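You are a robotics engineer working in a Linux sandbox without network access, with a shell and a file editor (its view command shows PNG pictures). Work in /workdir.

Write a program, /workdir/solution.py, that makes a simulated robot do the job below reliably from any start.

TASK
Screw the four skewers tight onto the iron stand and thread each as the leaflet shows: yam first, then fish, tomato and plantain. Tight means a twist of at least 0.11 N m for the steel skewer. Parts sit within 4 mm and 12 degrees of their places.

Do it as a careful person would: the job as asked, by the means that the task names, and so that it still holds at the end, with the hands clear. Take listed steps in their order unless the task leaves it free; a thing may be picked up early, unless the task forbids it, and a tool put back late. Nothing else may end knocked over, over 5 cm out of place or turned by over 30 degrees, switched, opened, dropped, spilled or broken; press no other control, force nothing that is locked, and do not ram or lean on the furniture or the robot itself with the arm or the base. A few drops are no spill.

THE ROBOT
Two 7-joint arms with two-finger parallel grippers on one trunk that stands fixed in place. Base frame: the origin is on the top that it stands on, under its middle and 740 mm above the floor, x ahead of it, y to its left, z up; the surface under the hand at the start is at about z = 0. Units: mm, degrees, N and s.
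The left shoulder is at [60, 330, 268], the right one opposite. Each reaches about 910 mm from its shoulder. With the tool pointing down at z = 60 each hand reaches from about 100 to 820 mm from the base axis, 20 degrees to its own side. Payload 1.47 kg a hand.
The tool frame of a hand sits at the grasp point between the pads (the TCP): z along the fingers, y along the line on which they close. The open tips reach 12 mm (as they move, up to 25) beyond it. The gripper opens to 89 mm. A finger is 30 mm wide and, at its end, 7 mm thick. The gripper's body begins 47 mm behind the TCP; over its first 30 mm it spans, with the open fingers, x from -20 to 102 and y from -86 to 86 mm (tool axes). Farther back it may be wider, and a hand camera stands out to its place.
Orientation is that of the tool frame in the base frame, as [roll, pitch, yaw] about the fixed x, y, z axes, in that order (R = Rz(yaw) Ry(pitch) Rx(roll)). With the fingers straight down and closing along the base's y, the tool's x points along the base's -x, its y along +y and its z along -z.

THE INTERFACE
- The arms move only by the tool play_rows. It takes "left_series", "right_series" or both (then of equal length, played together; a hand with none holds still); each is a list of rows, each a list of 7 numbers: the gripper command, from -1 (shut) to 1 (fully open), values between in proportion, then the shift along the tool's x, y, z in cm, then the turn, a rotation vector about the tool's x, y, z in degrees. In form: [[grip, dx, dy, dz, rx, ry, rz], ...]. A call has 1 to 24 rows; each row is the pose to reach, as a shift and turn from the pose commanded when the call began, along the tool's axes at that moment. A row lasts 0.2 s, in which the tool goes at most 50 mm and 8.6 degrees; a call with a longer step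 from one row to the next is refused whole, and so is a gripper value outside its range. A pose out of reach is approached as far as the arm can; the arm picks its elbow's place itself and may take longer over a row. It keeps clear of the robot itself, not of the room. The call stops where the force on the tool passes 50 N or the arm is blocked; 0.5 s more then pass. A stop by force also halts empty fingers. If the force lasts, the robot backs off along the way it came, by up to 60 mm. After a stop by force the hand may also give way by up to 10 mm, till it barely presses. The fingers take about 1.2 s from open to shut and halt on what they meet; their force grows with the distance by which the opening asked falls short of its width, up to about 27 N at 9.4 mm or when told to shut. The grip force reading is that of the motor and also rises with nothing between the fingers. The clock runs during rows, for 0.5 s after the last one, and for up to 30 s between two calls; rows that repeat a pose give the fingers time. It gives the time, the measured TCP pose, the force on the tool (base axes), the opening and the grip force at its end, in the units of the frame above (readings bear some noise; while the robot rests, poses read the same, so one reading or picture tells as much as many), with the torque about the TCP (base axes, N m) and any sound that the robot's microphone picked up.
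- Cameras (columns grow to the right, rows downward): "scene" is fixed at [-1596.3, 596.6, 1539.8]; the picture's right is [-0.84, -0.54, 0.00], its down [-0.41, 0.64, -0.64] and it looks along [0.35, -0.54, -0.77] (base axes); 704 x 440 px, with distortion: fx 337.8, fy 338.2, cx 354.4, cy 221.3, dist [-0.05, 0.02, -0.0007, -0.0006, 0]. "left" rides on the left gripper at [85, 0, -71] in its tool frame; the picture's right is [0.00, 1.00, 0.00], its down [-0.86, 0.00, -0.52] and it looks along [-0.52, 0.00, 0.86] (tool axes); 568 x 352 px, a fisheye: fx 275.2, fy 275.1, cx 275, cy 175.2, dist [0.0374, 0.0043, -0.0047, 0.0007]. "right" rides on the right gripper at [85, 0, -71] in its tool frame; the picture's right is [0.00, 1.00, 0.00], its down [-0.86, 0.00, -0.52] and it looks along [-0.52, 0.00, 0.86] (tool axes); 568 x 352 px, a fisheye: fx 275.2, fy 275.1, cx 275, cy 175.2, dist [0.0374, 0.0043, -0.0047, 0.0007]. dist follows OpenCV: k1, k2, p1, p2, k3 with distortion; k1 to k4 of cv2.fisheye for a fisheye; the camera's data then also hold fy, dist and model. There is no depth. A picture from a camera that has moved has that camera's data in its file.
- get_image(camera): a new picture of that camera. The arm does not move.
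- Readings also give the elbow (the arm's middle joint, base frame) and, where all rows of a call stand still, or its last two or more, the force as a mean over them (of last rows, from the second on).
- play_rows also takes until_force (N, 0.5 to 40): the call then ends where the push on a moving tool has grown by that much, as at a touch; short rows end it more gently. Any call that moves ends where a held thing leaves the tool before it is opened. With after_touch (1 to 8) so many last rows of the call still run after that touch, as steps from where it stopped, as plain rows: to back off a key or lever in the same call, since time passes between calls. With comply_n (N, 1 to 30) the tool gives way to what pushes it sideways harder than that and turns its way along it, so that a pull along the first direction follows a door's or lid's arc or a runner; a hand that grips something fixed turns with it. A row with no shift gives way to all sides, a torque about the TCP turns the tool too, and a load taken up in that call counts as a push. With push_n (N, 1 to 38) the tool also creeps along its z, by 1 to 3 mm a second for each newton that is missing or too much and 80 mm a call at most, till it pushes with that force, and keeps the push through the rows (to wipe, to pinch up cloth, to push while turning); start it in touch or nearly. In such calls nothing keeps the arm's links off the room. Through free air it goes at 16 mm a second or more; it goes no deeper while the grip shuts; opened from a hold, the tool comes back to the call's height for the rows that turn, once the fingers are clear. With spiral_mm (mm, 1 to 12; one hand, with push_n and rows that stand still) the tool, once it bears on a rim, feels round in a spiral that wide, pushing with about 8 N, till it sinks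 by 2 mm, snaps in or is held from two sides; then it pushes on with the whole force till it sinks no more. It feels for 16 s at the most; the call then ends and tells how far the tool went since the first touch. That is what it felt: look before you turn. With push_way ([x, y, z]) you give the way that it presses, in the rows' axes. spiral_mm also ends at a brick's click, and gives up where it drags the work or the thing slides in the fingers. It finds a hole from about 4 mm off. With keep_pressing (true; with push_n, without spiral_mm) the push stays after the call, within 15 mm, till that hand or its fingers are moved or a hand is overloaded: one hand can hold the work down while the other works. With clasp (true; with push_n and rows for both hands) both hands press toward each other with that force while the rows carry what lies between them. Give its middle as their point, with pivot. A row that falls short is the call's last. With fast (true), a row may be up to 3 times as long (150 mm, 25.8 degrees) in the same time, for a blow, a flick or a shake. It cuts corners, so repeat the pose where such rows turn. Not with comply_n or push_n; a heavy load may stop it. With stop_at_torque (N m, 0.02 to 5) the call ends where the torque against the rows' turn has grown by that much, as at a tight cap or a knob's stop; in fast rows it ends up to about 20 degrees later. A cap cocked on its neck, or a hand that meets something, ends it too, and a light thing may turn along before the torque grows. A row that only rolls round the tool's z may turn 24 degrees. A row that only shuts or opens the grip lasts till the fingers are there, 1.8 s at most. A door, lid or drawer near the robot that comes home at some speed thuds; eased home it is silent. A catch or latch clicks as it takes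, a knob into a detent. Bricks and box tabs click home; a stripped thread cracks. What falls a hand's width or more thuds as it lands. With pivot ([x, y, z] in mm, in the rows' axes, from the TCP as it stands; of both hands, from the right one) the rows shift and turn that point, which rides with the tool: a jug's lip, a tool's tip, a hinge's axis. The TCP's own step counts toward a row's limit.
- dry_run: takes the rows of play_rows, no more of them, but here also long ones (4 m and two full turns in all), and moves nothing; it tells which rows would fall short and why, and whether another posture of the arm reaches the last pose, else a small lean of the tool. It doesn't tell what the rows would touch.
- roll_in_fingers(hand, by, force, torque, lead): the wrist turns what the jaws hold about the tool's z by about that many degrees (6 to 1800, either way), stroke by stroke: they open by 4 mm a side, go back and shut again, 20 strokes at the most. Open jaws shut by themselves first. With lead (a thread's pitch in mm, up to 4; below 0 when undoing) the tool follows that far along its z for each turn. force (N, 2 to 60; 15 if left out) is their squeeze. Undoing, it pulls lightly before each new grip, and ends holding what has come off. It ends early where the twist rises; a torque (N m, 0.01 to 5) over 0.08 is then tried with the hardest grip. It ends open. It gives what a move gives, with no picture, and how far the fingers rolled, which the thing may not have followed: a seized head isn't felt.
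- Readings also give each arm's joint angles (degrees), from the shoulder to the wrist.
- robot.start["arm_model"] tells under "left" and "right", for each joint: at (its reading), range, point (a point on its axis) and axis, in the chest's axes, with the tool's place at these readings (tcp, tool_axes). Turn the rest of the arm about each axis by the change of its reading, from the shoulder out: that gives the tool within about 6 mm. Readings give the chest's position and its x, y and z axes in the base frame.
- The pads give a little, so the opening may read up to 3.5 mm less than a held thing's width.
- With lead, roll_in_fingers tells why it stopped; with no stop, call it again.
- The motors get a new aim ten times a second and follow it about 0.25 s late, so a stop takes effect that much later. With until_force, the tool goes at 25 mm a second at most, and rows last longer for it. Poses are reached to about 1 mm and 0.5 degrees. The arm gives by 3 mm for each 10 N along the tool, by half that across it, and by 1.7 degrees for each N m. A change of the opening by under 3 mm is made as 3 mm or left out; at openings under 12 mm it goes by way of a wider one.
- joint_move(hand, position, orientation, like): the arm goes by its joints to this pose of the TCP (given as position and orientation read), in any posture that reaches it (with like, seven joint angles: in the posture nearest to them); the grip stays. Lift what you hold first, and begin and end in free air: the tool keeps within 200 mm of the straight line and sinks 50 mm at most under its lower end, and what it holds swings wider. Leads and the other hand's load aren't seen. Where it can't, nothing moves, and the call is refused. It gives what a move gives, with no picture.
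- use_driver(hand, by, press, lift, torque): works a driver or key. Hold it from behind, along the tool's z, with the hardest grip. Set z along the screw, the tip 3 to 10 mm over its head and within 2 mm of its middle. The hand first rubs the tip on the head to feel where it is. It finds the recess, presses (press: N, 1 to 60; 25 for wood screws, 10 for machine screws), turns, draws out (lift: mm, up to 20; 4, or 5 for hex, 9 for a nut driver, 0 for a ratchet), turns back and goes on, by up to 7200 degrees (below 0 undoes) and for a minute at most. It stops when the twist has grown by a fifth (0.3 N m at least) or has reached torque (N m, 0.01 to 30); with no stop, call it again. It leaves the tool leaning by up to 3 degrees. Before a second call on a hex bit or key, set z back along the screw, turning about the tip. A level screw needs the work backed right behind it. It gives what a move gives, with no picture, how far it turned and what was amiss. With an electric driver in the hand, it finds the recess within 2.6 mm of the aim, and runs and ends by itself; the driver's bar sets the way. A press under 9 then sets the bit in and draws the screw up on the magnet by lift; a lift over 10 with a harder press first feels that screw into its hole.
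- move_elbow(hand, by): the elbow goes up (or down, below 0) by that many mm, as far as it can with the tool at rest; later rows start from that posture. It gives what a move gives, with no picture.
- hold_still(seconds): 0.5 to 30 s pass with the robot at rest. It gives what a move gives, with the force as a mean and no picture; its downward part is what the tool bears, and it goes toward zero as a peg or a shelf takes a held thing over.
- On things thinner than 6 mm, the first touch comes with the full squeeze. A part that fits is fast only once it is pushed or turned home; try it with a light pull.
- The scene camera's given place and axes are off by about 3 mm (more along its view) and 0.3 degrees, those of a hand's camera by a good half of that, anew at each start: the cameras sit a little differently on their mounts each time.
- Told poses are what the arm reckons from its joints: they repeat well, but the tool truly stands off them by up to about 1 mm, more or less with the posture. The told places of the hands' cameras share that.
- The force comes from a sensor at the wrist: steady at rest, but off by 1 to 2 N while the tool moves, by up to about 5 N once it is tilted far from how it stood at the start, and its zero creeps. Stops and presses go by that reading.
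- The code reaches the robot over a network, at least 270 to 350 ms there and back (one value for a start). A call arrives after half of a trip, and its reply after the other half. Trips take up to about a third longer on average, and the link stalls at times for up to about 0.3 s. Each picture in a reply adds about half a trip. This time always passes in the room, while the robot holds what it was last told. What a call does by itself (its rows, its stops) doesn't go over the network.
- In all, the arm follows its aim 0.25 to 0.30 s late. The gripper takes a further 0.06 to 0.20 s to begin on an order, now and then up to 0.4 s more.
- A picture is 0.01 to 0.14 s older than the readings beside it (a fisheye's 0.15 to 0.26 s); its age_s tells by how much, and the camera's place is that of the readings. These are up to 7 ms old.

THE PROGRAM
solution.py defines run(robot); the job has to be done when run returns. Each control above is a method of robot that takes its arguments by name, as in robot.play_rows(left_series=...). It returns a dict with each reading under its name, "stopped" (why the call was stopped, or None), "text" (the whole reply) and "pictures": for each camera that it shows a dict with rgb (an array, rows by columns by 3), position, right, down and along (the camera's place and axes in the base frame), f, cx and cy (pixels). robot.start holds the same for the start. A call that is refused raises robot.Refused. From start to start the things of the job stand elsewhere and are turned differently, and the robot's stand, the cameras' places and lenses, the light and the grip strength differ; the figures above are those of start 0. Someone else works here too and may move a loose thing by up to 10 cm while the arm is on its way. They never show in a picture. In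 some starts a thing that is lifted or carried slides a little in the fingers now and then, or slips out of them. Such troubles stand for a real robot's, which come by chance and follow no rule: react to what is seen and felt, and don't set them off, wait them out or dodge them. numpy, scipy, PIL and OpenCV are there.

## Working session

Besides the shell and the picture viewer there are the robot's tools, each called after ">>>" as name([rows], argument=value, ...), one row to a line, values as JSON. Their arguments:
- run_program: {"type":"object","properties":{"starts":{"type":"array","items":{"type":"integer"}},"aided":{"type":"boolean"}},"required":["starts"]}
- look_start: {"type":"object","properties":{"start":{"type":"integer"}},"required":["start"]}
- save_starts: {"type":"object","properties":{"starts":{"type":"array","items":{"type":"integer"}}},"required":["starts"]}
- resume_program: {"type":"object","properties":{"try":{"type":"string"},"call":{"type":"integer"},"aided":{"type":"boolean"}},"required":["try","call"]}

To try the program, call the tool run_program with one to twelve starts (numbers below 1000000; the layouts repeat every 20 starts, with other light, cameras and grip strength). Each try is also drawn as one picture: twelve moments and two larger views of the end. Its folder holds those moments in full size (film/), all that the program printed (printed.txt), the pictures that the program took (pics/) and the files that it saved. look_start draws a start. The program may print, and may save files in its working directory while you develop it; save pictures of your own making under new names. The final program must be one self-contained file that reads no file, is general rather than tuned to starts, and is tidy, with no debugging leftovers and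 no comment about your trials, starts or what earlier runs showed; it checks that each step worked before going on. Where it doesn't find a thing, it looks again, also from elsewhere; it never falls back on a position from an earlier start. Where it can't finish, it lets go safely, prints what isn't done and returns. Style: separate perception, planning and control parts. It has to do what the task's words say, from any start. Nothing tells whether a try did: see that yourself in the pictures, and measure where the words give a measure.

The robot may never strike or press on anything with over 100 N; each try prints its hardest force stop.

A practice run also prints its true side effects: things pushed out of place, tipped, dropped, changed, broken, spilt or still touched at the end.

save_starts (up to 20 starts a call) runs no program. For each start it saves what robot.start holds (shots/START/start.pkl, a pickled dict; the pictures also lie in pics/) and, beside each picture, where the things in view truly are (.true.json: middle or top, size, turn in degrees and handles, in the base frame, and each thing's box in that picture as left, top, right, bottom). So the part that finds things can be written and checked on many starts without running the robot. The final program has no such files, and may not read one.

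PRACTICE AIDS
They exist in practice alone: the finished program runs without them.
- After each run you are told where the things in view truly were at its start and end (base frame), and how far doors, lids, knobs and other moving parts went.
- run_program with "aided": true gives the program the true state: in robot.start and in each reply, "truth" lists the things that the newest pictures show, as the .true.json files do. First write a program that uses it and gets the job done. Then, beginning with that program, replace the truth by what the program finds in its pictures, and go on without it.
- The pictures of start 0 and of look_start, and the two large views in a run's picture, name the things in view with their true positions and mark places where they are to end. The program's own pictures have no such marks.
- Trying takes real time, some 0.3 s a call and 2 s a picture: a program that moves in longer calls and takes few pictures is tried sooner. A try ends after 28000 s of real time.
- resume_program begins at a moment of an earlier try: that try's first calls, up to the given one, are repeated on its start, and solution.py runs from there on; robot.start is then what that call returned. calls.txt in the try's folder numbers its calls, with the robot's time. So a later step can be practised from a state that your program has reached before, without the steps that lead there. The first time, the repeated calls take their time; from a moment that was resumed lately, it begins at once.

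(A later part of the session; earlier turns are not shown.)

```bash
cd /workdir && cat src/p3_parts.py src/p4_plan.py
```

```text
# ---- loose skewers and pieces of food --------------------------------------------------


LEAST_OUTLINE = {YAM: 0.55, FISH: 0.33, TOMATO: 0.75, PLANTAIN: 0.6}
FALLEN_LEVEL = FOOT_RADIUS + TRAY_FLOOR / 2


@dataclass(eq=False)
class Skewer:
    place: np.ndarray
    quality: float
    floor: float = TRAY_FLOOR


@dataclass(eq=False)
class Fallen:
    """A skewer on its side: the middle of its foot, and the way that its tip points."""
    place: np.ndarray
    yaw: float
    quality: float


@dataclass(eq=False)
class Piece:
    food: Food
    place: np.ndarray
    yaw: float
    quality: float
    pinkness: float
    floor: float = TRAY_FLOOR


def steel_image(view):
    """Light where steel shows against the teal tray, the dark stand or shade."""
    return 2 * view.red - view.logs[..., 1]


def ring_colours(view, centre, radii, z):
    """Log colours (n, 3) on rings round a centre."""
    rings = centre + np.array(radii)[:, None, None] * heading(np.arange(0, 360, 10))
    return view.sample(lifted(rings, z), view.logs)[0].reshape(-1, 3)


def tints(logs):
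    """Warmth (red over green) and yellowness (green over blue) of log colours."""
    return logs[..., 0] - logs[..., 1], logs[..., 1] - logs[..., 2]


def find_standing_skewers(view, near, reach):
    """The upright skewers, found by the tops of their feet."""
    steel, z = steel_image(view), TRAY_FLOOR + FOOT_HEIGHT
    places, votes = ring_votes(view, steel, near, reach, z, (FOOT_RADIUS - 3, FOOT_RADIUS + 3), 0.35, 1.5)
    found = []
    for guess in peaks(places, votes, 0.55, 13):
        centre, quality = fit_disc(view, steel, guess, z, FOOT_RADIUS, 0.25)
        warmth, yellowness = tints(np.median(ring_colours(view, centre, [6.0, 8.0], z), 0))
        if quality > 0.55 and -0.12 < warmth < 0.25 and yellowness < 0.35:
            if rod_edges(view, centre + 0.75 * NUDGES, z + 5, TRAY_FLOOR + SKEWER_LENGTH).max() > 0.5:
                found.append(Skewer(centre, quality))
    return found


def fit_fallen(view, greyness, near):
    """The skewer on its side that best fits a foot seen near a place."""
    def score(poses):
        feet, along, across = poses[:, None, :2], heading(poses[:, 2:]), heading(poses[:, 2:] + 90)

        def edge(lengths, offsets, outward, runs, soft):
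            outline = feet + np.reshape(lengths, (-1, 1)) * along + np.reshape(offsets, (-1, 1)) * across
            step = edge_step(view, greyness, outline, outward, FALLEN_LEVEL, 2.0)
            return np.tanh(step.reshape(len(poses), runs, -1).mean(2) / soft)

        rod = np.minimum(*(edge(np.linspace(13, 85, 30), s * ROD_RADIUS, s * across, 5, 0.06) for s in (1, -1)))
        sides = np.minimum(*(edge(np.linspace(-6, 6, 7), s * FOOT_RADIUS, s * across, 1, 0.08) for s in (1, -1)))
        ends = sum(edge(s * FOOT_HEIGHT / 2, [-9, -8, -7, 7, 8, 9], s * along, 1, 0.12) for s in (1, -1))
        foot = 0.5 * sides[:, 0] + 0.25 * ends[:, 0]
        return 0.3 * (rod.mean(1) + foot) + 0.4 * np.minimum(rod.mean(1), foot)

    poses = np.array([(*near + 2.0 * nudge, yaw) for nudge in NUDGES for yaw in range(0, 360, 2)])
    best, quality = climb(score, poses[np.argmax(score(poses))], [1.2, 1.2, 1.2])
    return Fallen(best[:2], best[2], quality)


def find_fallen_skewers(view, near, reach):
    """The skewers that lie on their sides. Steel is warmer than the teal tray and less yellow than wood or food."""
    greyness = np.subtract(*tints(view.logs))
    places, votes = ring_votes(view, greyness, near, reach, FALLEN_LEVEL, (5.0, 17.0), 0.08, 1.5)
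    guesses = [guess for guess in peaks(places, votes, 0.5, 13)
               if abs(np.median(tints(ring_colours(view, guess, [3.0, 6.0], FALLEN_LEVEL))[0]) - 0.1) < 0.25]
    return [fallen for fallen in (fit_fallen(view, greyness, guess) for guess in guesses) if fallen.quality > 0.45]


def food_round(view, hole, z, pale):
    """The food whose colours lie round a hole (or None), and how pink it is. Pale flesh is taken as told."""
    warmths, yellows = tints(ring_colours(view, hole, [5.0, 7.0, 9.0, 11.0], z))
    if np.percentile(warmths - yellows, 75) > 0.45:
        return TOMATO, 0.0
    logs = ring_colours(view, hole, [6.5, 8.0, 9.5, 11.0], z)
    warmths, yellows = tints(logs)
    red, warmth, yellowness = np.median(logs[:, 0]), np.median(warmths), np.median(yellows)
    if np.mean(np.abs(logs[:, 0] - red) < 0.4) < 0.88 or warmth < -0.05 or yellowness < 0:
        return None, 0.0
    glare = (np.exp(red) / 261) ** 4
    marbling = np.percentile(warmths, 90) - np.percentile(warmths, 10)
    return PLANTAIN if warmth + yellowness > 0.85 - 0.37 * glare else pale, float(warmth + 2 * marbling - yellowness)


def side_outline(food, yaws):
    """Points and outward normals (yaws, n, 2) round a piece, in four runs of equal length."""
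    angles = np.arange(-41.25, 315, 7.5)
    if not food.square:
        normals = heading(angles + yaws[:, None])
        return food.width / 2 * normals, normals
    sides = np.round(angles / 90) * 90 + yaws[:, None]
    along = wrap(angles, 90) / 45 * 11.0
    return 15.2 * heading(sides) + along[:, None] * heading(sides + 90), heading(sides)


def fit_outline(view, food, centre):
    """The turn of a piece, and how much of its outline shows (0 to 1)."""
    yaws = np.arange(-45.0, 45.0, 3.0) if food.square else np.zeros(1)
    points, normals = side_outline(food, yaws)
    facing = np.sum(normals * (view.place[:2] - centre - points), -1) / (view.place[2] - TRAY_FLOOR)
    if food is TOMATO:
        z = TRAY_FLOOR + food.height / 2 - 5.5 * np.tanh(facing)
    else:
        z = TRAY_FLOOR + np.where(facing > 0, 3.0, food.height - 3)
    steps = np.stack([edge_step(view, view.logs, centre + points + slack * normals, normals, z, 1.5)
                      for slack in (-1.5, -0.5, 0.5, 1.5)])
    if food is FISH:
        warmth, yellowness = tints(steps)
        strength = np.tanh((warmth - yellowness) / 0.15)
    else:
        strength = np.tanh(np.linalg.norm(steps, axis=-1) / 0.45)
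    scores = strength.reshape(4, len(yaws), 4, -1).mean(3).max(0).mean(1)
    scores = ndimage.gaussian_filter1d(scores, 2.0, mode="wrap")
    return float(yaws[np.argmax(scores)]), float(scores.max())


def fit_hole(view, near, top):
    return fit_disc(view, -view.red, near, top - 1.0, HOLE_RADIUS, 0.25)


def find_pieces(view, near, reach, pale):
    """The pieces of food that lie with their holes upright."""
    z = TRAY_FLOOR + 22.0
    places, votes = ring_votes(view, view.red, near, reach, z, (7.0, 1.0), 0.4, 1.25)
    found = []
    for guess in peaks(places, votes, 0.7, 13):
        food, pinkness = food_round(view, guess, z, pale)
        if food is None:
            continue
        top = TRAY_FLOOR + food.height
        centre, hole = fit_hole(view, view.on_level(view.pixels(at(guess, z)), top - 1), top)
        if hole < 0.75:
            continue
        yaw, outline = fit_outline(view, food, centre)
        if outline > LEAST_OUTLINE[food]:
            found.append(Piece(food, centre, yaw, hole + outline, pinkness))
    return found


def beyond(outline, place):
    """How far a place lies outside an outline; without one, nothing lies outside."""
    return 0.0 if outline is None else -cv2.pointPolygonTest(outline, place.tolist(), True)


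def on_its_floor(view, thing, tray):
    """Parts are sought at a tray's level; one found beyond the tray's outline lies lower, on the bare top."""
    if beyond(tray, thing.place) < TRAY_MARGIN:
        return thing
    top = FOOT_HEIGHT if isinstance(thing, Skewer) else thing.food.height
    return replace(thing, place=view.on_level(view.pixels(at(thing.place, TRAY_FLOOR + top)), top), floor=0.0)


def slide_of_held(view, offset):
    """How far a held piece has slid down from the tool offset of its top's middle, and how well its hole shows."""
    fits = []
    for slide in (0.0, 4.0, 8.0, 12.0):
        top = view.from_tool(offset + slide * UP)
        centre, quality = fit_hole(view, top, top[2])
        fits.append((quality, view.to_tool(at(centre, top[2] - 1.0))))
    quality, seen = max(fits, key=lambda fit: fit[0])
    camera = view.to_tool(view.place)
    hole = camera + (seen - camera) * (offset[0] - camera[0]) / (seen[0] - camera[0])
    return hole[2] - 1.0 - offset[2], quality


def colour_match(logs, food):
    """Which of these log colours could be this food's."""
    warmth, yellowness = tints(logs)
    if food is TOMATO:
        return warmth > 0.9
    if food is PLANTAIN:
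        return (yellowness > 0.6) & (warmth > 0.1) & (warmth < 0.85)
    if food is FISH:
        return (warmth > 0.03) & (warmth < 0.7) & (yellowness < warmth + 0.1)
    return (warmth > -0.05) & (warmth < 0.3) & (yellowness > warmth + 0.1) & (yellowness < 0.6)


def shows_on_skewer(view, food, stud, top):
    """The share of a ring round a skewer, at the height of a piece's top, that has the food's colour."""
    radii = {TOMATO: [8.0, 10.0, 12.0], PLANTAIN: [6.0, 8.5, 11.0]}.get(food, [9.0, 11.0, 13.0])
    logs = ring_colours(view, stud, radii, top - 7 if food is TOMATO else top)
    dish = np.percentile(ring_colours(view, stud, [20.0, 24.0], BOSS_TOP)[:, 0], 25)
    return float(np.mean(colour_match(logs, food) & (logs[:, 0] > dish + 0.5)))


# ======================================================================================
# Planning
# ======================================================================================

SHOULDERS = {"left": np.array([60.0, 330.0]), "right": np.array([60.0, -330.0])}
USUAL_YAW = {"left": 90.0, "right": -90.0}
OTHER_SIDE = {"left": "right", "right": "left"}

TRAVEL_HEIGHT = 192.0
FINGER_ROOM = 52.0
WRIST_BEHIND_TCP, WRIST_RANGE = 247.0, 160.0
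PAD_MIDDLE = np.array([0.0, 0.0, 16.0])
PAD_CORNER = np.array([-15.0, 0.0, 25.0])

# The skewers go on from the far side, so that the leaning hand always has a free way to the next foot.
MOUNTING_ORDER = (2, 3, 1, 0)
FOOT_LEAN, FOOT_YAW, FOOT_STROKE = 45.0, 80.0, 28.0
FOOT_OPENING, FOOT_GRIP_HEIGHT = 36.0, 18.5
ROD_OPENING, ROD_GRIP_HEIGHT = 28.0, 91.0

# A fallen skewer is laid on the bare top before the left shoulder, where the hand has room to lean either way.
LAYING_PLACE, LAYING_YAW, STANDING_PLACE = np.array([520.0, 260.0]), 120.0, np.array([470.0, 335.0])
LYING_SLOPE, RAISING_LEAN, RAISING_HOLD = 5.5, 50.0, 48.0


@dataclass
class Pose:
    position: np.ndarray
    yaw: float
    lean: float = 0.0

    @property
    def axes(self):
        return hand_axes(self.yaw, self.lean)

    def point(self, offset):
        return self.position + self.axes @ offset

    def shifted(self, vector):
        return Pose(self.position + vector, self.yaw, self.lean)

    def at_height(self, z):
        return Pose(at(self.position, z), self.yaw, self.lean)

    def is_like(self, other):
        return apart(self.position, other.position) < 4 and abs(self.yaw - other.yaw) < 40 and self.lean == other.lean

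    def towards(self, goal, share):
        return Pose(self.position + share * (goal.position - self.position),
                    self.yaw + share * (goal.yaw - self.yaw), self.lean + share * (goal.lean - self.lean))


@dataclass
class Grip:
    thing: object
    pose: Pose
    opening: float
    merit: float


def pose_putting(offset, point, yaw, lean=0.0):
    """The pose that puts a point of the tool frame on a place."""
    return Pose(point - hand_axes(yaw, lean) @ offset, yaw, lean)


def middle_yaw(side, place):
    """The yaw at which the wrist stands in the middle of its range over a place."""
    return bearing(place[:2] - SHOULDERS[side]) + 2 * USUAL_YAW[side]


def wrist_yaws(side, place, yaws):
    """Those of the yaws that the wrist can take over a place, counted as its range runs."""
    middle = middle_yaw(side, place)
    return [middle + off for off in wrap(np.asarray(yaws, float) - middle) if abs(off) <= WRIST_RANGE]


def reachable_yaw(side, place, yaw):
    middle = middle_yaw(side, place)
    return float(np.clip(yaw, middle - WRIST_RANGE, middle + WRIST_RANGE))


def wrist_radius(side, pose):
    return apart(pose.point(np.array([0.0, 0.0, -WRIST_BEHIND_TCP])), SHOULDERS[side])


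@lru_cache(maxsize=None)
def hand_skin(gap):
    """Points on the outside of the hand, in its tool frame."""
    points = []
    for low, high in hand_boxes(gap):
        lines = [np.linspace(a, b, int((b - a) / 5) + 2) for a, b in zip(low, high)]
        grid = np.stack(np.meshgrid(*lines), -1).reshape(-1, 3)
        points.append(grid[((grid == low) | (grid == high)).any(1)])
    return np.concatenate(points)


def clearance(pose, gap, posts):
    """The least distance between the hand and posts, each an upright cylinder (x, y, radius, top)."""
    skin = pose.position + hand_skin(gap) @ pose.axes.T
    least = 50.0
    for x, y, radius, top in posts:
        low = skin[skin[:, 2] < top + least]
        if len(low):
            aside, above = np.hypot(low[:, 0] - x, low[:, 1] - y) - radius, low[:, 2] - top
            least = min(least, np.hypot(np.maximum(aside, 0), np.maximum(above, 0)).min())
    return least


def posts_of(thing):
    if isinstance(thing, Skewer):
        return [(*thing.place, FOOT_RADIUS, thing.floor + FOOT_HEIGHT),
                (*thing.place, ROD_RADIUS, thing.floor + SKEWER_LENGTH)]
    return [(*thing.place, thing.food.width / 2 + 2 * thing.food.square, thing.floor + thing.food.height)]


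def posts_of_stand(stand, stack_tops):
    posts = [(*stand.centre, RIM_RADIUS, RIM_HEIGHT)]
    for index, top in enumerate(stack_tops):
        if top is not None:
            posts += [(*stand.stud(index), ROD_RADIUS, MOUNTED_TIP), (*stand.stud(index), 18.0, top)]
    return posts


def piece_grip_pose(piece, yaw, lean):
    """The pads round a piece, with their lowest corner 3 mm over its floor."""
    slope = np.radians(abs(lean))
    return pose_putting(PAD_MIDDLE, at(piece.place, piece.floor + 2 + 9 * np.cos(slope) + 15 * np.sin(slope)), yaw, lean)


def piece_grips(side, piece, posts, brush):
    """The ways to take a piece, the fingers brushing its neighbours by so many mm at most.

    The hand leans only for a piece that lies too near its shoulder for an upright hand.
    """
    posts = [(x, y, radius - brush, top) for x, y, radius, top in posts]
    yaws = piece.yaw + np.arange(0, 360, 90) if piece.food.square else np.arange(0, 360, 15)
    distance = apart(piece.place, SHOULDERS[side])
    grips = []
    for lean in (0.0,) if distance > 235 else (0.0, -12.0, -18.0, -24.0, -30.0):
        for yaw in wrist_yaws(side, piece.place, yaws):
            pose = piece_grip_pose(piece, yaw, lean)
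            if wrist_radius(side, pose) < (228 if lean else 205):
                continue
            for slack in (14.0, 9.0):
                room = clearance(pose, piece.food.width + slack, posts)
                if room > 0.5:
                    merit = (min(room, 5) + slack / 2 - abs(lean) / 2 + min(distance, 235) / 20 + distance / 500
                             - abs(yaw - USUAL_YAW[side] * (2 if lean else 1)) / 90)
                    grips.append(Grip(piece, pose, piece.food.width + slack, merit))
                    break
    return grips


def threading_yaw(side, stand, index, grip_yaw):
    """The yaw that sets a piece square to the stand, and as nearly as may be the way round that it lay."""
    yaws = wrist_yaws(side, stand.stud(index), stand.yaw + np.arange(0, 360, 90))
    return min(yaws, key=lambda yaw: (abs(wrap(yaw - grip_yaw, 180)) > 45, abs(yaw - 0.8 * USUAL_YAW[side])))


def rod_grip_pose(side, skewer, posts):
    """The upright hand round a loose skewer's rod, turned so that it has room."""
    def merit(pose):
        return min(clearance(pose, ROD_OPENING, posts), 8.0) - abs(pose.yaw - USUAL_YAW[side]) / 30

    yaws = wrist_yaws(side, skewer.place, np.arange(0, 360, 15))
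    return max((Pose(at(skewer.place, skewer.floor + ROD_GRIP_HEIGHT), yaw) for yaw in yaws), key=merit)


def yaws_along(side, fallen):
    """The yaws that set the pads along a fallen skewer; first the one that keeps the camera off the far side."""
    return sorted(wrist_yaws(side, fallen.place, [fallen.yaw, fallen.yaw + 180]), key=lambda yaw: -heading(yaw)[0])


def fallen_grips(side, fallen, posts):
    """The ways for the upright hand to take a fallen skewer, the best first: by its foot, or along its rod."""
    grips = []
    for along, opening in ((-5.0, 34.0), (32.0, 18.0), (52.0, 18.0), (72.0, 18.0)):
        for yaw in yaws_along(side, fallen):
            pose = Pose(at(fallen.place + along * heading(fallen.yaw), PAD_CORNER[2] + 2), yaw)
            room = clearance(pose, opening, posts)
            if room > 0.5:
                grips.append(Grip(fallen, pose, opening, min(room, 3.0) - along / 50))
                break
    return sorted(grips, key=lambda grip: -grip.merit)


def laying_pose(side, fallen, pose):
    """The pose that lays a fallen skewer, held from this one, at the laying place."""
    yaw = wrist_yaws(side, LAYING_PLACE, [LAYING_YAW + pose.yaw - fallen.yaw])[0]
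    foot = pose.axes.T @ at(fallen.place - pose.position[:2], 0.0)
    return pose_putting(foot, at(LAYING_PLACE, PAD_CORNER[2] + 2), yaw)


def raising_pose(fallen):
    """The hand leans over a lying skewer's tip and holds its rod with the corners of the pads."""
    hold = at(fallen.place + RAISING_HOLD * heading(fallen.yaw), 0.0)
    return pose_putting(PAD_CORNER, hold, LAYING_YAW + wrap(fallen.yaw - LAYING_YAW), RAISING_LEAN)


def foot_grip_pose(stud, yaw, z=FOOT_GRIP_HEIGHT):
    """The leaning hand passes the rod and reaches the skewer's foot with the corners of its pads."""
    return pose_putting(PAD_CORNER, at(stud, z), yaw, FOOT_LEAN)


def foot_grip_yaw(stud, posts):
    """The yaw at which a tightening stroke begins, so that it has room all the way."""
    def merit(yaw):
        room = min(clearance(foot_grip_pose(stud, yaw - turned), FOOT_OPENING, posts) for turned in (0, FOOT_STROKE))
        return min(room, 12.0) - abs(yaw - FOOT_YAW) / 20

    return max(FOOT_YAW + np.arange(-30.0, 51.0, 5.0), key=merit)


def clear_height(start, end, posts, margin):
    """The top of the highest post within a margin of the way between two places."""
    way = np.linspace(start[:2], end[:2], 60)
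    return max([top for x, y, radius, top in posts if np.hypot(*(way - (x, y)).T).min() < radius + margin], default=0.0)
```

```bash
cd /workdir && cat src/p5_hand.py
```

```text
# ======================================================================================
# Control
# ======================================================================================

FULL_OPENING = 89.0
ROWS_A_CALL = 24
EASY_POSTURE = [13, -21, 0, 123, 0, 78, -77]


class Setback(Exception):
    """A step went wrong in a way that another try may mend."""


class Hand:
    """One arm with its gripper and camera. It keeps the commanded pose, to which all rows refer."""

    def __init__(self, robot, side):
        self.robot, self.side = robot, side
        self.read(robot.start)
        self.opening = min(self.gap, FULL_OPENING)
        self.settled = True
        self.adopt_measured()
        picture = robot.start["pictures"][side]
        self.mount = Mount(self.axes.T @ (picture["position"] - self.position), camera_axes(picture) @ self.axes)

    def read(self, reply):
        def reading(name):
            return np.array(reply[f"{self.side}_{name}"], float)

        self.position, self.axes = reading("position"), turn("xyz", reading("orientation"))
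        self.force, self.moment, self.joints = reading("force"), reading("moment"), reading("joint angles")
        self.gap, self.squeeze = float(reading("finger_gap")), float(reading("finger_force"))

    def adopt_measured(self):
        """Take the measured pose for the commanded one, with its yaw counted as the wrist is wound."""
        upright = self.axes @ hand_axes(0.0)
        wound = middle_yaw(self.side, self.position) + np.sign(USUAL_YAW[self.side]) * self.joints[6]
        yaw = wound + wrap(bearing(upright[:2, 1]) - 90 - wound)
        self.aim = Pose(self.position, yaw, bearing([upright[2, 2], -upright[2, 0]]))
        self.aim_axes = self.axes

    def point(self, offset):
        """Where the readings put a point of the tool frame."""
        return self.position + self.axes @ offset

    def presses(self):
        return self.squeeze > 0.9 and self.gap > max(self.opening, 2.5)

    def holds(self):
        """Whether the fingers press on something. A reading that says no is checked by a second one."""
        if not self.presses():
            self.play([self.aim] * 2)
        return self.presses()

    def is_off_aim(self):
        twist = np.degrees(Rotation.from_matrix(self.aim_axes.T @ self.axes).magnitude())
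        return np.linalg.norm(self.position - self.aim.position) > 6 or twist > 4

    def rows(self, poses):
        grip = 2 * self.opening / FULL_OPENING - 1
        rows = [[grip, *self.aim_axes.T @ (pose.position - self.aim.position) / 10,
                 *Rotation.from_matrix(self.aim_axes.T @ pose.axes).as_rotvec(degrees=True)] for pose in poses]
        return {f"{self.side}_series": np.round(rows, 4).tolist()}

    def play(self, poses, touch=None):
        """Play one call of rows. Tells whether they ran to their end or were stopped by the touch asked for."""
        reply = self.robot.play_rows(**self.rows(poses), **({"until_force": touch} if touch else {}))
        self.read(reply)
        stop, last = reply["stopped"], poses[-1]
        self.settled = not stop and len(poses) > 1 and poses[-2] is last
        if stop and "as much as was asked" in stop:
            line = last.position - self.aim.position
            share = (self.position - self.aim.position) @ line / max(line @ line, 1e-6)
            self.aim = self.aim.towards(last, float(np.clip(share, 0, 1)))
            self.aim_axes = self.aim.axes
            return False
        self.aim, self.aim_axes = last, last.axes
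        if stop or "out of reach" in reply["text"]:
            self.adopt_measured()
            raise Setback(f"the {self.side} hand {stop or 'fell short of its pose'}")
        if self.is_off_aim():
            self.rest()
            if self.is_off_aim():
                self.adopt_measured()
                raise Setback(f"the {self.side} hand stands off its pose")
        return True

    def move(self, goal, pace=35.0, turn_pace=8.0, touch=None, settle=False):
        """Go straight to a pose. With touch (N), stop at a push that large. Tells whether the hand got there."""
        start = self.aim
        count = int(max(np.linalg.norm(goal.position - start.position) / pace,
                        np.hypot(goal.yaw - start.yaw, goal.lean - start.lean) / turn_pace)) + 1
        poses = [start.towards(goal, (row + 1) / count) for row in range(count)]
        poses += poses[-1:] * (2 * settle)
        return all(self.play(poses[row:row + ROWS_A_CALL], touch) for row in range(0, len(poses), ROWS_A_CALL))

    def shift(self, vector, **manner):
        return self.move(self.aim.shifted(vector), **manner)

    def to_height(self, z, **manner):
        return self.move(self.aim.at_height(z), **manner)

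    def rise(self, z=TRAVEL_HEIGHT, **manner):
        if self.aim.position[2] < z - 1:
            self.to_height(z, **manner)

    def travel(self, goal, opening=None, height=TRAVEL_HEIGHT):
        """Up, across above the skewers' tips, and down."""
        if apart(goal.position, self.aim.position) > 4 or abs(goal.yaw - self.aim.yaw) > 6:
            self.rise(height)
            self.lift_elbow()
        self.opening = opening or self.opening
        if goal.position[2] < min(height, self.aim.position[2]) - 1:
            self.move(goal.at_height(min(height, self.aim.position[2])))
        self.move(goal, settle=True)

    def roll(self, degrees, shift):
        """Turn the upright hand round its own axis; the yaw grows by these degrees."""
        self.move(Pose(self.aim.position + shift, self.aim.yaw + degrees), turn_pace=23.0)

    def rest(self):
        if not self.settled:
            self.play([self.aim] * 2)

    def set_opening(self, opening):
        self.opening = opening
        self.play([self.aim])

    def trim(self, offset, place, tolerance=0.5):
        """Bring a point of the tool frame over a place, as closely as the joints allow."""
        for _ in range(3):
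            self.rest()
            error = place[:2] - self.point(offset)[:2]
            if np.linalg.norm(error) < tolerance:
                return
            self.shift(at(0.8 * error, 0.0), settle=True)

    def look(self):
        self.rest()
        picture = self.robot.get_image(camera=self.side)["pictures"][self.side]
        return View(picture, self.position, self.gap, self.mount)

    def look_from(self, pose, **way):
        self.travel(pose, **way)
        return self.look()

    def lift_elbow(self):
        """The elbow creeps sideways as the arm works; bring it back up before a joint runs out of range."""
        if abs(self.joints[2]) > 40 and abs(self.joints[1]) > 15:
            self.read(self.robot.move_elbow(hand=self.side, by=200))
            self.settled = False

    def untangle(self):
        """Bring an arm whose shoulder, elbow or wrist has swung over back into the usual posture."""
        if abs(self.joints[1]) > 80 or abs(self.joints[2]) > 90 or abs(self.joints[4]) > 100:
            with suppress(Setback):
                self.rise(260.0)
            goal = Pose(at((420.0, 0.75 * SHOULDERS[self.side][1]), 320.0), USUAL_YAW[self.side])
            self.read(self.robot.joint_move(hand=self.side, position=goal.position.tolist(),
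                                            orientation=[180.0, 0.0, -goal.yaw], like=EASY_POSTURE))
            self.aim, self.aim_axes, self.settled = goal, goal.axes, False

    def twist_about(self, place):
        """The torque on the tool about the upright axis through a place."""
        return self.moment[2] + np.cross(self.position - at(place, 0.0), self.force)[2] / 1000
```

```bash
cd /workdir && head -c 29000 src/p6_job.py
```

```text
# ======================================================================================
# The job
# ======================================================================================

TRIES = 5
TIGHT, SURELY_TIGHT = 0.11, 0.18
ENGAGED = BOSS_TOP + 5.5
LOWEST_OVER_SKEWER = MOUNTED_TIP - 43.0

SURVEY_HEIGHT = 240.0
SURVEY_PLACES = {"left": [(330, 160), (330, 30)], "right": [(330, -390), (330, -270), (330, -110)]}
SECOND_SURVEY_PLACES = {"left": [(450, 310), (270, 250), (270, 120), (270, -10), (360, 60)],
                        "right": [(300, -480), (280, -350), (280, -220), (360, -300)]}
FALLEN_SURVEY_POSES = [Pose(np.array([x, y, SURVEY_HEIGHT]), yaw) for x, y, yaw in (
    (380, 30, 90), (330, 20, 180), (330, 160, 180), (380, 180, 90), (480, 300, 120))]
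PARKING = {"left": Pose(np.array([330.0, 350.0, 260.0]), 90.0), "right": Pose(np.array([330.0, -520.0, 260.0]), -90.0)}


def ground_in_sight(view):
    """The middle of the ground that a camera sees past the fingers."""
    return view.from_tool(np.array([-20.0, 0.0, 0.0]))[:2]


def kind_of(thing):
    return getattr(thing, "food", Skewer)


def merged(things):
    """One of each thing that several views show: of the kind that most of them tell, the one seen best."""
    things, kept = sorted(things, key=lambda thing: -thing.quality), []
    while things:
        same = [thing for thing in things if apart(thing.place, things[0].place) < 16]
        kinds = [kind_of(thing) for thing in same]
        kept.append(max(same, key=lambda thing: kinds.count(kind_of(thing))))
        things = [thing for thing in things if thing not in same]
    return kept


def nearest(things, place, within):
    return min((thing for thing in things if apart(thing.place, place) < within),
               key=lambda thing: apart(thing.place, place), default=None)


class Job:
    def __init__(self, robot):
        self.hands = {side: Hand(robot, side) for side in SHOULDERS}
        self.stands = {}
        self.loose = []
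        self.pale = {}
        self.trays = {}
        self.stacks = [None] * 4
        self.twists = [0.0] * 4
        self.refused = []
        self.not_confirmed = []
        self.taken_at = {}
        self.free_places = []
        self.upset = False

    # ---- what is known -----------------------------------------------------------------

    def stack_tops(self):
        return [None if stack is None else BOSS_TOP + FOOT_HEIGHT + sum(food.height for food in stack)
                for stack in self.stacks]

    def posts(self, hand, but=None):
        return posts_of_stand(self.stands[hand.side], self.stack_tops()) + [
            post for thing in self.loose if thing is not but for post in posts_of(thing)]

    def all_of(self, kind):
        return [thing for thing in self.loose if kind_of(thing) is kind]

    def side_of(self, place):
        return "left" if place[1] > self.stands["right"].centre[1] else "right"

    def use(self, side):
        """The hand of this side, with the other one out of its way."""
        self.park(self.hands[OTHER_SIDE[side]])
        self.hands[side].untangle()
        return self.hands[side]

    def park(self, hand):
        if apart(hand.aim.position, PARKING[hand.side].position) > 5:
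            hand.travel(PARKING[hand.side], height=SURVEY_HEIGHT)

    # ---- looking -----------------------------------------------------------------------

    def survey_views(self, hand, again=False):
        places, yaw = (SECOND_SURVEY_PLACES, 0.0) if again else (SURVEY_PLACES, USUAL_YAW[hand.side])
        poses = [Pose(at(place, SURVEY_HEIGHT), reachable_yaw(hand.side, place, yaw)) for place in places[hand.side]]
        return [hand.look_from(pose, opening=FULL_OPENING) for pose in poses]

    def things_in(self, view, near, reach, side):
        found = find_pieces(view, near, reach, self.pale[side])
        if None in self.stacks:
            found += find_standing_skewers(view, near, reach)
        centre = self.stands[side].centre
        return [on_its_floor(view, thing, self.trays.get(self.side_of(thing.place)))
                for thing in found if apart(thing.place, centre) > RIM_RADIUS + 5]

    def take_stock(self, side, views):
        """Replace what is known of the loose things on one side of the stand by what these views show."""
        found = merged(thing for view in views for thing in self.things_in(view, ground_in_sight(view), 220, side))
        self.loose = [thing for thing in self.loose if self.side_of(thing.place) != side]
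        self.loose += [thing for thing in found if self.side_of(thing.place) == side and not self.is_mirage(thing)]

    def is_mirage(self, thing):
        """Whether closer looks have twice failed to show such a thing at this place."""
        return sum(kind_of(other) is kind_of(thing) and apart(other.place, thing.place) < 6
                   for other in self.not_confirmed) >= 2

    def survey(self, side, again=False):
        hand = self.use(side)
        self.take_stock(side, self.survey_views(hand) + (self.survey_views(hand, True) if again else []))

    def find_stand(self, hand, views):
        for again in (False, True):
            views = self.survey_views(hand, True) if again else views
            for view in reversed(views):
                centre = locate_stand(view, ground_in_sight(view), 180.0)
                if centre is not None:
                    return centre
        raise Setback("the stand is nowhere to be seen")

    def calibrate(self, hand, near):
        """Measure the camera's seat on the hand, and the stand as this hand reckons it."""
        usual = USUAL_YAW[hand.side]
        for low in (130.0, 150.0, 170.0):
            stations = ((low + 90, usual), (low, 1.94 * usual), (low, usual), (low, 0.0))
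            views = [hand.look_from(Pose(at(near, z), yaw), height=z) for z, yaw in stations]
            fit = fit_camera_mount(views, near)
            if fit is not None:
                hand.mount.error, centre = fit
                self.stands[hand.side] = Stand(centre, stand_yaw(views, centre, 0.0, 45.0, self.stack_tops())[0])
                return
            near = self.find_stand(hand, views)
        raise Setback(f"the {hand.side} camera shows no clear rim of the stand")

    def first_look(self):
        for hand in self.hands.values():
            hand.untangle()
        views, centre = {}, None
        for side in ("right", "left"):
            hand = self.use(side)
            views[side] = self.survey_views(hand)
            centre = self.find_stand(hand, views[side]) if centre is None else centre
            self.calibrate(hand, centre)
            for view in views[side]:
                view.correct(hand.mount.error)

        def pinkness(side):
            self.pale[side] = YAM
            self.take_stock(side, views[side])
            return np.median([piece.pinkness for piece in self.all_of(YAM) if self.side_of(piece.place) == side] or [0])

        self.pale[max(views, key=pinkness)] = FISH
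        for side in views:
            self.take_stock(side, views[side])
        if any(len(self.all_of(kind)) != 4 for kind in (Skewer, *LAYERS)):
            for side in views:
                self.survey(side, again=True)
        for side in views:
            places = [thing.place for thing in self.loose if self.side_of(thing.place) == side]
            self.trays[side] = cv2.convexHull(np.float32(places)) if places else None

    def sight_stand(self, hand, height=TRAVEL_HEIGHT):
        """Measure the stand afresh from over its middle, following it if it has been moved."""
        stand = self.stands[hand.side]
        for attempt in range(4):
            poses = [Pose(at(stand.centre, height + 20 * attempt), share * USUAL_YAW[hand.side]) for share in (0.2, 1.0)]
            views = [hand.look_from(pose, height=height) for pose in poses]
            centres = [centre for centre in (locate_stand(view, stand.centre, 130.0) for view in views)
                       if centre is not None]
            if not centres:
                continue
            moved, stand.centre = apart(np.mean(centres, 0), stand.centre), np.mean(centres, 0)
            if moved < 10 and len(centres) == 2:
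                stand.yaw = stand_yaw(views, stand.centre, stand.yaw, 44.0, self.stack_tops())[0]
                return
        raise Setback("the stand doesn't show clearly")

    def stand_is_in_place(self, hand, view):
        stand = self.stands[hand.side]
        centre = locate_stand(view, stand.centre)
        return centre is not None and apart(centre, stand.centre) < 2.0

    def confirm(self, hand, thing):
        """Look at a thing from above it. Tells whether it is still there; if not, the side is surveyed again."""
        found = self.things_in(hand.look(), thing.place, 90, hand.side)
        self.loose += [other for other in found if nearest(self.loose, other.place, 16) is None]
        match = nearest([other for other in found if kind_of(other) is kind_of(thing)], thing.place, 6)
        if match is None:
            print("A part is no longer where it was seen; looking for it again.")
            self.not_confirmed.append(thing)
            self.survey(hand.side)
            return False
        vars(thing).update(vars(match))
        return True

    # ---- a skewer that has fallen over --------------------------------------------------

    def fallen_in(self, view, near, reach):
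        """The fallen skewers that a view shows round the tray, or where they are stood up."""
        def possible(place):
            if apart(place, self.stands["left"].centre) < RIM_RADIUS or nearest(self.loose, place, 20):
                return False
            return beyond(self.trays["left"], place) < 60 or apart(place, (LAYING_PLACE + STANDING_PLACE) / 2) < 90

        return [fallen for fallen in find_fallen_skewers(view, near, reach) if possible(fallen.place)]

    def sight_fallen(self, hand, guess):
        """Look closely along a skewer that is thought to lie there; gives it, or None."""
        pose = Pose(at(guess.place, 165.0), yaws_along(hand.side, guess)[0])
        found = self.fallen_in(hand.look_from(pose, opening=FULL_OPENING), guess.place, 30)
        return max((fallen for fallen in found if fallen.quality > 0.6), key=lambda fallen: fallen.quality, default=None)

    def find_fallen(self, hand):
        views = [hand.look_from(pose, opening=FULL_OPENING) for pose in FALLEN_SURVEY_POSES]
        found = [fallen for view in views for fallen in self.fallen_in(view, ground_in_sight(view), 200)]
        for guess in merged(found)[:3]:
            fallen = self.sight_fallen(hand, guess)
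            if fallen is not None:
                return fallen
        self.not_confirmed.clear()
        raise Setback("no loose skewer is in sight")

    def close_on_fallen(self, hand, pose, opening):
        """Feel down round a fallen skewer and grip it. Tells whether the hand got low enough and holds it."""
        hand.travel(pose.shifted(45.0 * UP), opening=opening)
        hand.move(pose, pace=4, touch=3.0)
        if hand.position[2] > pose.position[2] + 11:
            return False
        hand.shift(1.2 * UP)
        hand.set_opening(0.0)
        self.taken_at[hand.side] = hand.aim
        return hand.holds()

    def lay_ready(self, hand, fallen):
        """Carry a fallen skewer to the laying place; gives it as it then lies."""
        for grip in fallen_grips(hand.side, fallen, self.posts(hand)):
            if self.close_on_fallen(hand, grip.pose, grip.opening):
                goal = laying_pose(hand.side, fallen, grip.pose)
                hand.travel(goal.shifted(30.0 * UP))
                self.set_down(hand, goal)
                laid = self.sight_fallen(hand, Fallen(LAYING_PLACE, LAYING_YAW, 0.0))
                if laid is None:
                    raise Setback("the fallen skewer doesn't show where it was laid")
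                return laid
            hand.set_opening(grip.opening)
        raise Setback("the fingers find no hold on the fallen skewer")

    def raise_fallen(self, hand):
        """Take a fallen skewer with the hand leaning one way and stand it up with the hand leaning the other."""
        fallen = self.find_fallen(hand)
        print("A skewer has fallen over; standing it up again.")
        if apart(fallen.place, LAYING_PLACE) > 25 or abs(wrap(fallen.yaw - LAYING_YAW)) > 30:
            fallen = self.lay_ready(hand, fallen)
        if not self.close_on_fallen(hand, raising_pose(fallen), ROD_OPENING):
            raise Setback("the fingers missed the fallen skewer's rod")
        underside = at(fallen.place - FOOT_HEIGHT / 2 * heading(fallen.yaw), FOOT_RADIUS + 1.5)
        foot = hand.axes.T @ (underside - hand.position)
        goal = pose_putting(foot, at(STANDING_PLACE, 0.0), LAYING_YAW, RAISING_LEAN - 90 - LYING_SLOPE)
        hand.shift(60.0 * UP)
        hand.move(goal.shifted(30.0 * UP), settle=True)
        self.set_down(hand, goal.shifted(-5.0 * UP))
        self.loose.append(Skewer(STANDING_PLACE, 0.0, floor=0.0))

    # ---- skewers -----------------------------------------------------------------------

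    def take_skewer(self, hand):
        """Grip the skewer nearest to the stand by its rod. Gives the tool offset of its foot's underside."""
        for _ in range(2 * TRIES):
            if not self.all_of(Skewer):
                self.survey(hand.side, again=True)
            if not self.all_of(Skewer):
                self.raise_fallen(hand)
            skewer = nearest(self.all_of(Skewer), self.stands[hand.side].centre, np.inf)
            pose = rod_grip_pose(hand.side, skewer, self.posts(hand, but=skewer))
            hand.travel(pose.at_height(175.0), opening=ROD_OPENING)
            if self.confirm(hand, skewer):
                return self.grip_rod(hand, skewer)
        raise Setback("no skewer stays where it was seen")

    def grip_rod(self, hand, skewer):
        hand.move(Pose(at(skewer.place, 165.0), hand.aim.yaw))
        if not hand.to_height(skewer.floor + ROD_GRIP_HEIGHT, pace=5, touch=4.0):
            raise Setback("the fingers met something on their way down to a skewer")
        hand.trim(np.zeros(3), skewer.place, 0.7)
        hand.set_opening(0.0)
        view = hand.look()
        if not hand.holds():
            self.not_confirmed.append(skewer)
            raise Setback("the fingers missed the skewer")
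        self.loose.remove(skewer)
        self.taken_at[hand.side] = hand.aim
        centre, quality = fit_disc(view, steel_image(view), skewer.place, skewer.floor + FOOT_HEIGHT, FOOT_RADIUS, 0.25)
        place = (centre + skewer.place) / 2 if quality > 0.5 else skewer.place
        return view.to_tool(at(place, skewer.floor)) * [1, 0, 1]

    def feel_down(self, hand, foot, place):
        """Lower a held skewer at a place till it goes no farther; gives the height of its foot there."""
        hand.rise(STUD_TOP + 11 + foot[2], pace=3)
        if not hand.move(pose_putting(foot, at(place, STUD_TOP + 10), hand.aim.yaw), pace=5, touch=4.0, settle=True):
            return hand.point(foot)[2]
        hand.trim(foot, place)
        for _ in range(3):
            before = hand.point(foot)[2]
            hand.to_height(BOSS_TOP - 2 + foot[2], pace=2, touch=2.5)
            if hand.point(foot)[2] < ENGAGED or hand.point(foot)[2] > before - 0.7:
                break
        if not hand.holds():
            raise Setback("the skewer slipped out of the fingers")
        if hand.point(foot)[2] < BOSS_TOP - 1:
            raise Setback("there is no stud under the skewer's foot")
        return hand.point(foot)[2]

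    def seat_skewer(self, hand, index, foot):
        """Carry a held skewer to a stud and set its foot over the thread."""
        stand = self.stands[hand.side]
        height = max(175.0, clear_height(hand.position, stand.stud(index), self.posts(hand), 20.0) + foot[2] + 20)
        view = hand.look_from(pose_putting(foot, at(stand.stud(index), 70.0), USUAL_YAW[hand.side]), height=height)
        if not hand.holds():
            raise Setback("the skewer slipped out of the fingers")
        if not self.stand_is_in_place(hand, view):
            self.sight_stand(hand, 250.0)
            hand.travel(pose_putting(foot, at(stand.stud(index), 70.0), USUAL_YAW[hand.side]), height=250.0)
        stud = stand.stud(index)
        if self.feel_down(hand, foot, stud) < ENGAGED:
            return
        # Well off the stud's middle the foot rests on its top, which shows how far the rod has slid in the fingers.
        foot = foot + [0, 0, np.clip(self.feel_down(hand, foot, stud + (6.0, 0.0)) - STUD_TOP, 0, 25)]
        if not any(self.feel_down(hand, foot, stud + 1.2 * nudge) < ENGAGED for nudge in NUDGES):
            raise Setback("the skewer's foot doesn't go over the stud")

    def spin_down(self, hand, index, strokes):
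        """Run a seated skewer down its thread by the rod, yielding to its side forces between the strokes."""
        stud = self.stands[hand.side].stud(index)
        if hand.holds():
            stud = (stud + hand.position[:2]) / 2
            hand.set_opening(16.0)
            del self.taken_at[hand.side]
        else:
            hand.travel(Pose(at(stud, 175.0), USUAL_YAW[hand.side]), opening=16.0)
        if not hand.move(Pose(at(stud, MOUNTED_TIP - 31), USUAL_YAW[hand.side]), pace=5, touch=4.0):
            hand.to_height(max(hand.aim.position[2], MOUNTED_TIP - 31) + 3)
        free = hand.force
        hand.roll(middle_yaw(hand.side, stud) + 130 - hand.aim.yaw, np.zeros(3))
        for stroke in range(strokes):
            hand.set_opening(0.0)
            if not hand.holds():
                raise Setback("the skewer isn't between the fingers")
            push = hand.force - free
            hand.roll(-260.0, np.zeros(3))
            push = np.clip(push + hand.force - free, -8, 8)
            hand.set_opening(16.0)
            hand.roll(260.0 if stroke < strokes - 1 else USUAL_YAW[hand.side] - hand.aim.yaw, at(0.15 * push, -0.5))

    def turn_foot(self, hand, stud, steps):
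        """One tightening stroke with a fresh grip on the foot; gives the greatest twist that it met."""
        start = hand.twist_about(stud)
        hand.set_opening(0.0)
        if hand.gap < 2 * FOOT_RADIUS - 5:
            raise Setback("the fingers missed the skewer's foot")
        twists = []
        for step in steps:
            hand.move(pose_putting(PAD_CORNER, hand.aim.point(PAD_CORNER), hand.aim.yaw - step, FOOT_LEAN), turn_pace=2.5)
            twists.append(hand.twist_about(stud))
        hand.set_opening(FOOT_OPENING)
        zeros = start + (hand.twist_about(stud) - start) * np.cumsum(steps) / sum(steps)
        return float(np.max(twists - zeros))

    def tighten(self, hand, index):
        """The rod is too thin to carry the twist, so the leaning hand takes the foot. Gives the twist reached."""
        stud = self.stands[hand.side].stud(index)
        others = [post for post in self.posts(hand)[1:] if apart(post, stud) > 5]
        yaw = foot_grip_yaw(stud, others)
        hand.rise(185.0)
        hand.lift_elbow()
        hand.opening = FOOT_OPENING
        hand.move(foot_grip_pose(stud, yaw, 165.0))
        hand.move(foot_grip_pose(stud, yaw, 45.0), pace=20)
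        twists = []
        try:
            for grip in range(8):
                loose = max(twists, default=0.0) < 0.06 and grip != 1
                # The pads bite better at some angles on the knurled foot, so each grip starts at another.
                start = foot_grip_pose(stud, yaw if loose else yaw - 8 * (-grip % 3))
                if not hand.move(start, pace=5, touch=None if grip else 6.0):
                    raise Setback("the hand met something on its way to the skewer's foot")
                hand.trim(PAD_CORNER, stud, 0.8)
                twists.append(self.turn_foot(hand, stud, [FOOT_STROKE] if loose else [4.0] * 3))
                if grip and max(twists[1:]) >= SURELY_TIGHT or grip == 3 and max(twists) < 0.06:
                    break
        finally:
            hand.set_opening(FOOT_OPENING)
            hand.shift(150.0 * UP)
            hand.move(Pose(at(stud, 200.0), USUAL_YAW[hand.side]))
        return max(twists)

    def mount(self, index):
        hand = self.use("left")
        if self.stacks[index] is None:
            self.seat_skewer(hand, index, self.take_skewer(hand))
            self.stacks[index] = []
            self.spin_down(hand, index, 6)
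        else:
            self.sight_stand(hand)
            self.spin_down(hand, index, 3)
        self.twists[index] = self.tighten(hand, index)
        self.sight_stand(hand)
        if self.twists[index] < TIGHT:
            raise Setback(f"the skewer takes only {self.twists[index]:.2f} N m")

    # ---- food --------------------------------------------------------------------------

    def best_grip(self, hand, pieces):
        for brush in (0.0, 3.0):
            grips = [grip for piece in pieces
                     for grip in piece_grips(hand.side, piece, self.posts(hand, but=piece), brush)
                     if not any(grip.pose.is_like(pose) for pose in self.refused)]
            if grips:
                return max(grips, key=lambda grip: grip.merit)
        return None

    def crowding(self, food):
        """The other pieces that lie close to a piece of this food."""
        return [thing for thing in self.loose if kind_of(thing) not in (Skewer, food)
                and nearest(self.all_of(food), thing.place, FINGER_ROOM)]

    def approach_piece(self, food):
        """Bring a hand over the piece of this food that is best to take, or else over one that is in its way."""
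        for _ in range(2 * TRIES):
            if not self.all_of(food):
                for side in SHOULDERS:
                    self.survey(side, again=True)
            if not self.all_of(food):
                self.not_confirmed.clear()
                raise Setback(f"no loose {food.name} is in sight")
            hand = self.use(self.side_of(self.all_of(food)[0].place))
            grip = self.best_grip(hand, self.all_of(food)) or self.best_grip(hand, self.crowding(food))
            if grip is None:
                break
            hand.travel(grip.pose.shifted(64.0 * UP), opening=grip.opening)
            if self.confirm(hand, grip.thing):
                closer = self.best_grip(hand, [grip.thing])
                if closer and abs(closer.pose.yaw - grip.pose.yaw) < 20 and closer.pose.lean == grip.pose.lean:
                    return hand, closer
        raise Setback(f"the hand finds no way to take a piece of {food.name}")

    def close_gently(self, hand, food):
        """Close in steps till the pads press with a few newtons, which leaves no dent. Fish is wider one way."""
        for short in ([-3.2] if food is FISH else []) + [0.0, 0.7, 1.5]:
            if hand.opening - (food.gentle_opening - short) < 3:
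                hand.set_opening(food.width + 4)
            hand.set_opening(food.gentle_opening - short)
            if hand.squeeze > 3.0:
                return
        raise Setback(f"the fingers closed on no {food.name}")

    def grip_piece(self, hand, grip):
        """Go down round a piece and close the fingers on it."""
        piece, low = grip.thing, grip.pose.position[2]
        hand.opening = grip.opening
        self.refused.append(grip.pose)
        hand.move(grip.pose.shifted(32.0 * UP), settle=True)
        hand.trim(PAD_MIDDLE, piece.place, 1.0)
        if not hand.to_height(low, pace=5, touch=4.0):
            if hand.position[2] > low + 8:
                raise Setback(f"the fingers met something on their way down to the {piece.food.name}")
            hand.shift(1.5 * UP)
        self.refused.pop()
        self.close_gently(hand, piece.food)
        self.loose.remove(piece)
        self.taken_at[hand.side] = hand.aim

    def hole_in_hand(self, hand, piece):
        """The tool offset of the middle of a gripped piece's top."""
        view, top = hand.look(), piece.floor + piece.food.height
        expected = view.from_tool(view.to_tool(at(piece.place, top)) * [1, 0, 1])
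        hole, quality = fit_hole(view, expected, top)
        if quality < 0.55:
            raise Setback(f"the hole of the gripped {piece.food.name} doesn't show")
        place = (hole + piece.place) / 2 if apart(hole, expected) < 2 else hole
        return view.to_tool(at(place, top)) * [1, 0, 1]

    def set_down(self, hand, pose):
        """Lower what the hand holds till it stands or the hand is at this pose, and let go."""
        hand.move(pose.shifted(-1.0 * UP), pace=4, touch=3.0)
        hand.set_opening(hand.gap + 14)
        del self.taken_at[hand.side]
        hand.rise()

    def move_aside(self, hand, grip):
        """Move a piece that is in the way, or that only a leaning hand can take, to a place where another one lay."""
        piece = grip.thing
        places = [place for place in self.free_places if nearest(self.loose, place, FINGER_ROOM) is None
                  and self.side_of(place) == hand.side and apart(place, SHOULDERS[hand.side]) > 225]
        if not places:
            raise Setback(f"there is no free place for the {piece.food.name}")
        place = min(places, key=lambda place: apart(place, piece.place))
        self.grip_piece(hand, grip)
        goal = hand.aim.shifted(at(place - piece.place, TRAY_FLOOR - piece.floor))
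        hand.travel(goal.shifted(40.0 * UP), height=goal.position[2] + 40)
        self.set_down(hand, goal)
        self.loose.append(replace(piece, place=place, floor=TRAY_FLOOR))

    def take_piece(self, food):
        """Grip a piece of this food with an upright hand; gives the hand and the tool offset of the piece's top."""
        for _ in range(TRIES):
            hand, grip = self.approach_piece(food)
            if grip.pose.lean or grip.thing.food is not food:
                self.move_aside(hand, grip)
                continue
            self.grip_piece(hand, grip)
            if grip.thing.floor == TRAY_FLOOR:
                self.free_places.append(grip.thing.place)
            return hand, self.hole_in_hand(hand, grip.thing)
        raise Setback(f"no piece of {food.name} comes free")

    def lower_over_tip(self, hand, underside, release):
        """Lower a held piece round the rod. Tells whether the tip went into its hole."""
        free = hand.force
        for _ in range(6):
            if hand.to_height(release, pace=5, touch=2.5):
                return True
            push, depth = hand.force - free, MOUNTED_TIP - hand.point(underside)[2]
            if push[2] > 1.5 and not 7 < depth < 18:
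                break
            hand.shift(at(np.clip(0.4 * push[:2], -1, 1), 0.0))
        return depth >= 18

    def carry_to_skewer(self, hand, index, food, hole):
        """Bring a held piece over a skewer; gives the tool offset of the piece's underside."""
        stand = self.stands[hand.side]
        yaw = threading_yaw(hand.side, stand, index, hand.aim.yaw)
        view = hand.look_from(pose_putting(hole, at(stand.stud(index), 0.0), yaw).at_height(TRAVEL_HEIGHT))
        if not hand.holds():
            raise Setback(f"the {food.name} slipped out of the fingers")
        slide, quality = slide_of_held(view, hole)
        if not self.stand_is_in_place(hand, view):
            self.sight_stand(hand)
            yaw = threading_yaw(hand.side, stand, index, yaw)
            hand.travel(pose_putting(hole, at(stand.stud(index), 0.0), yaw).at_height(TRAVEL_HEIGHT))
        return hole + [0, 0, food.height + (np.clip(slide, 0, 16) if quality > 0.5 else 0)]

    def slip_on(self, hand, index, food, underside):
        """Lower a held piece round the rod as far as the hand can follow."""
        stand, yaw = self.stands[hand.side], hand.aim.yaw
        release = max(LOWEST_OVER_SKEWER, self.stack_tops()[index] + 1.5 + underside[2])
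        for nudge in NUDGES:
            place = stand.stud(index) + 2.5 * nudge
            hand.move(pose_putting(underside, at(place, MOUNTED_TIP + 8), yaw), pace=15, settle=True)
            hand.trim(underside, place, 0.7)
            if self.lower_over_tip(hand, underside, release):
                return
            hand.rise(MOUNTED_TIP + 8 + underside[2])
        raise Setback(f"the {food.name} doesn't go over the skewer's tip")

    def sits_on_skewer(self, hand, index, food):
        stud, top = self.stands[hand.side].stud(index), self.stack_tops()[index] + food.height
        poses = hand.aim.at_height(TRAVEL_HEIGHT), Pose(at(stud, TRAVEL_HEIGHT), 0.2 * USUAL_YAW[hand.side])
        return any(shows_on_skewer(hand.look_from(pose), food, stud, top) > 0.62 for pose in poses)

    def thread(self, index, food):
        hand, hole = self.take_piece(food)
        underside = self.carry_to_skewer(hand, index, food, hole)
        try:
            self.slip_on(hand, index, food, underside)
        except Setback:
            if hand.holds():  # A piece that has slipped ou
```

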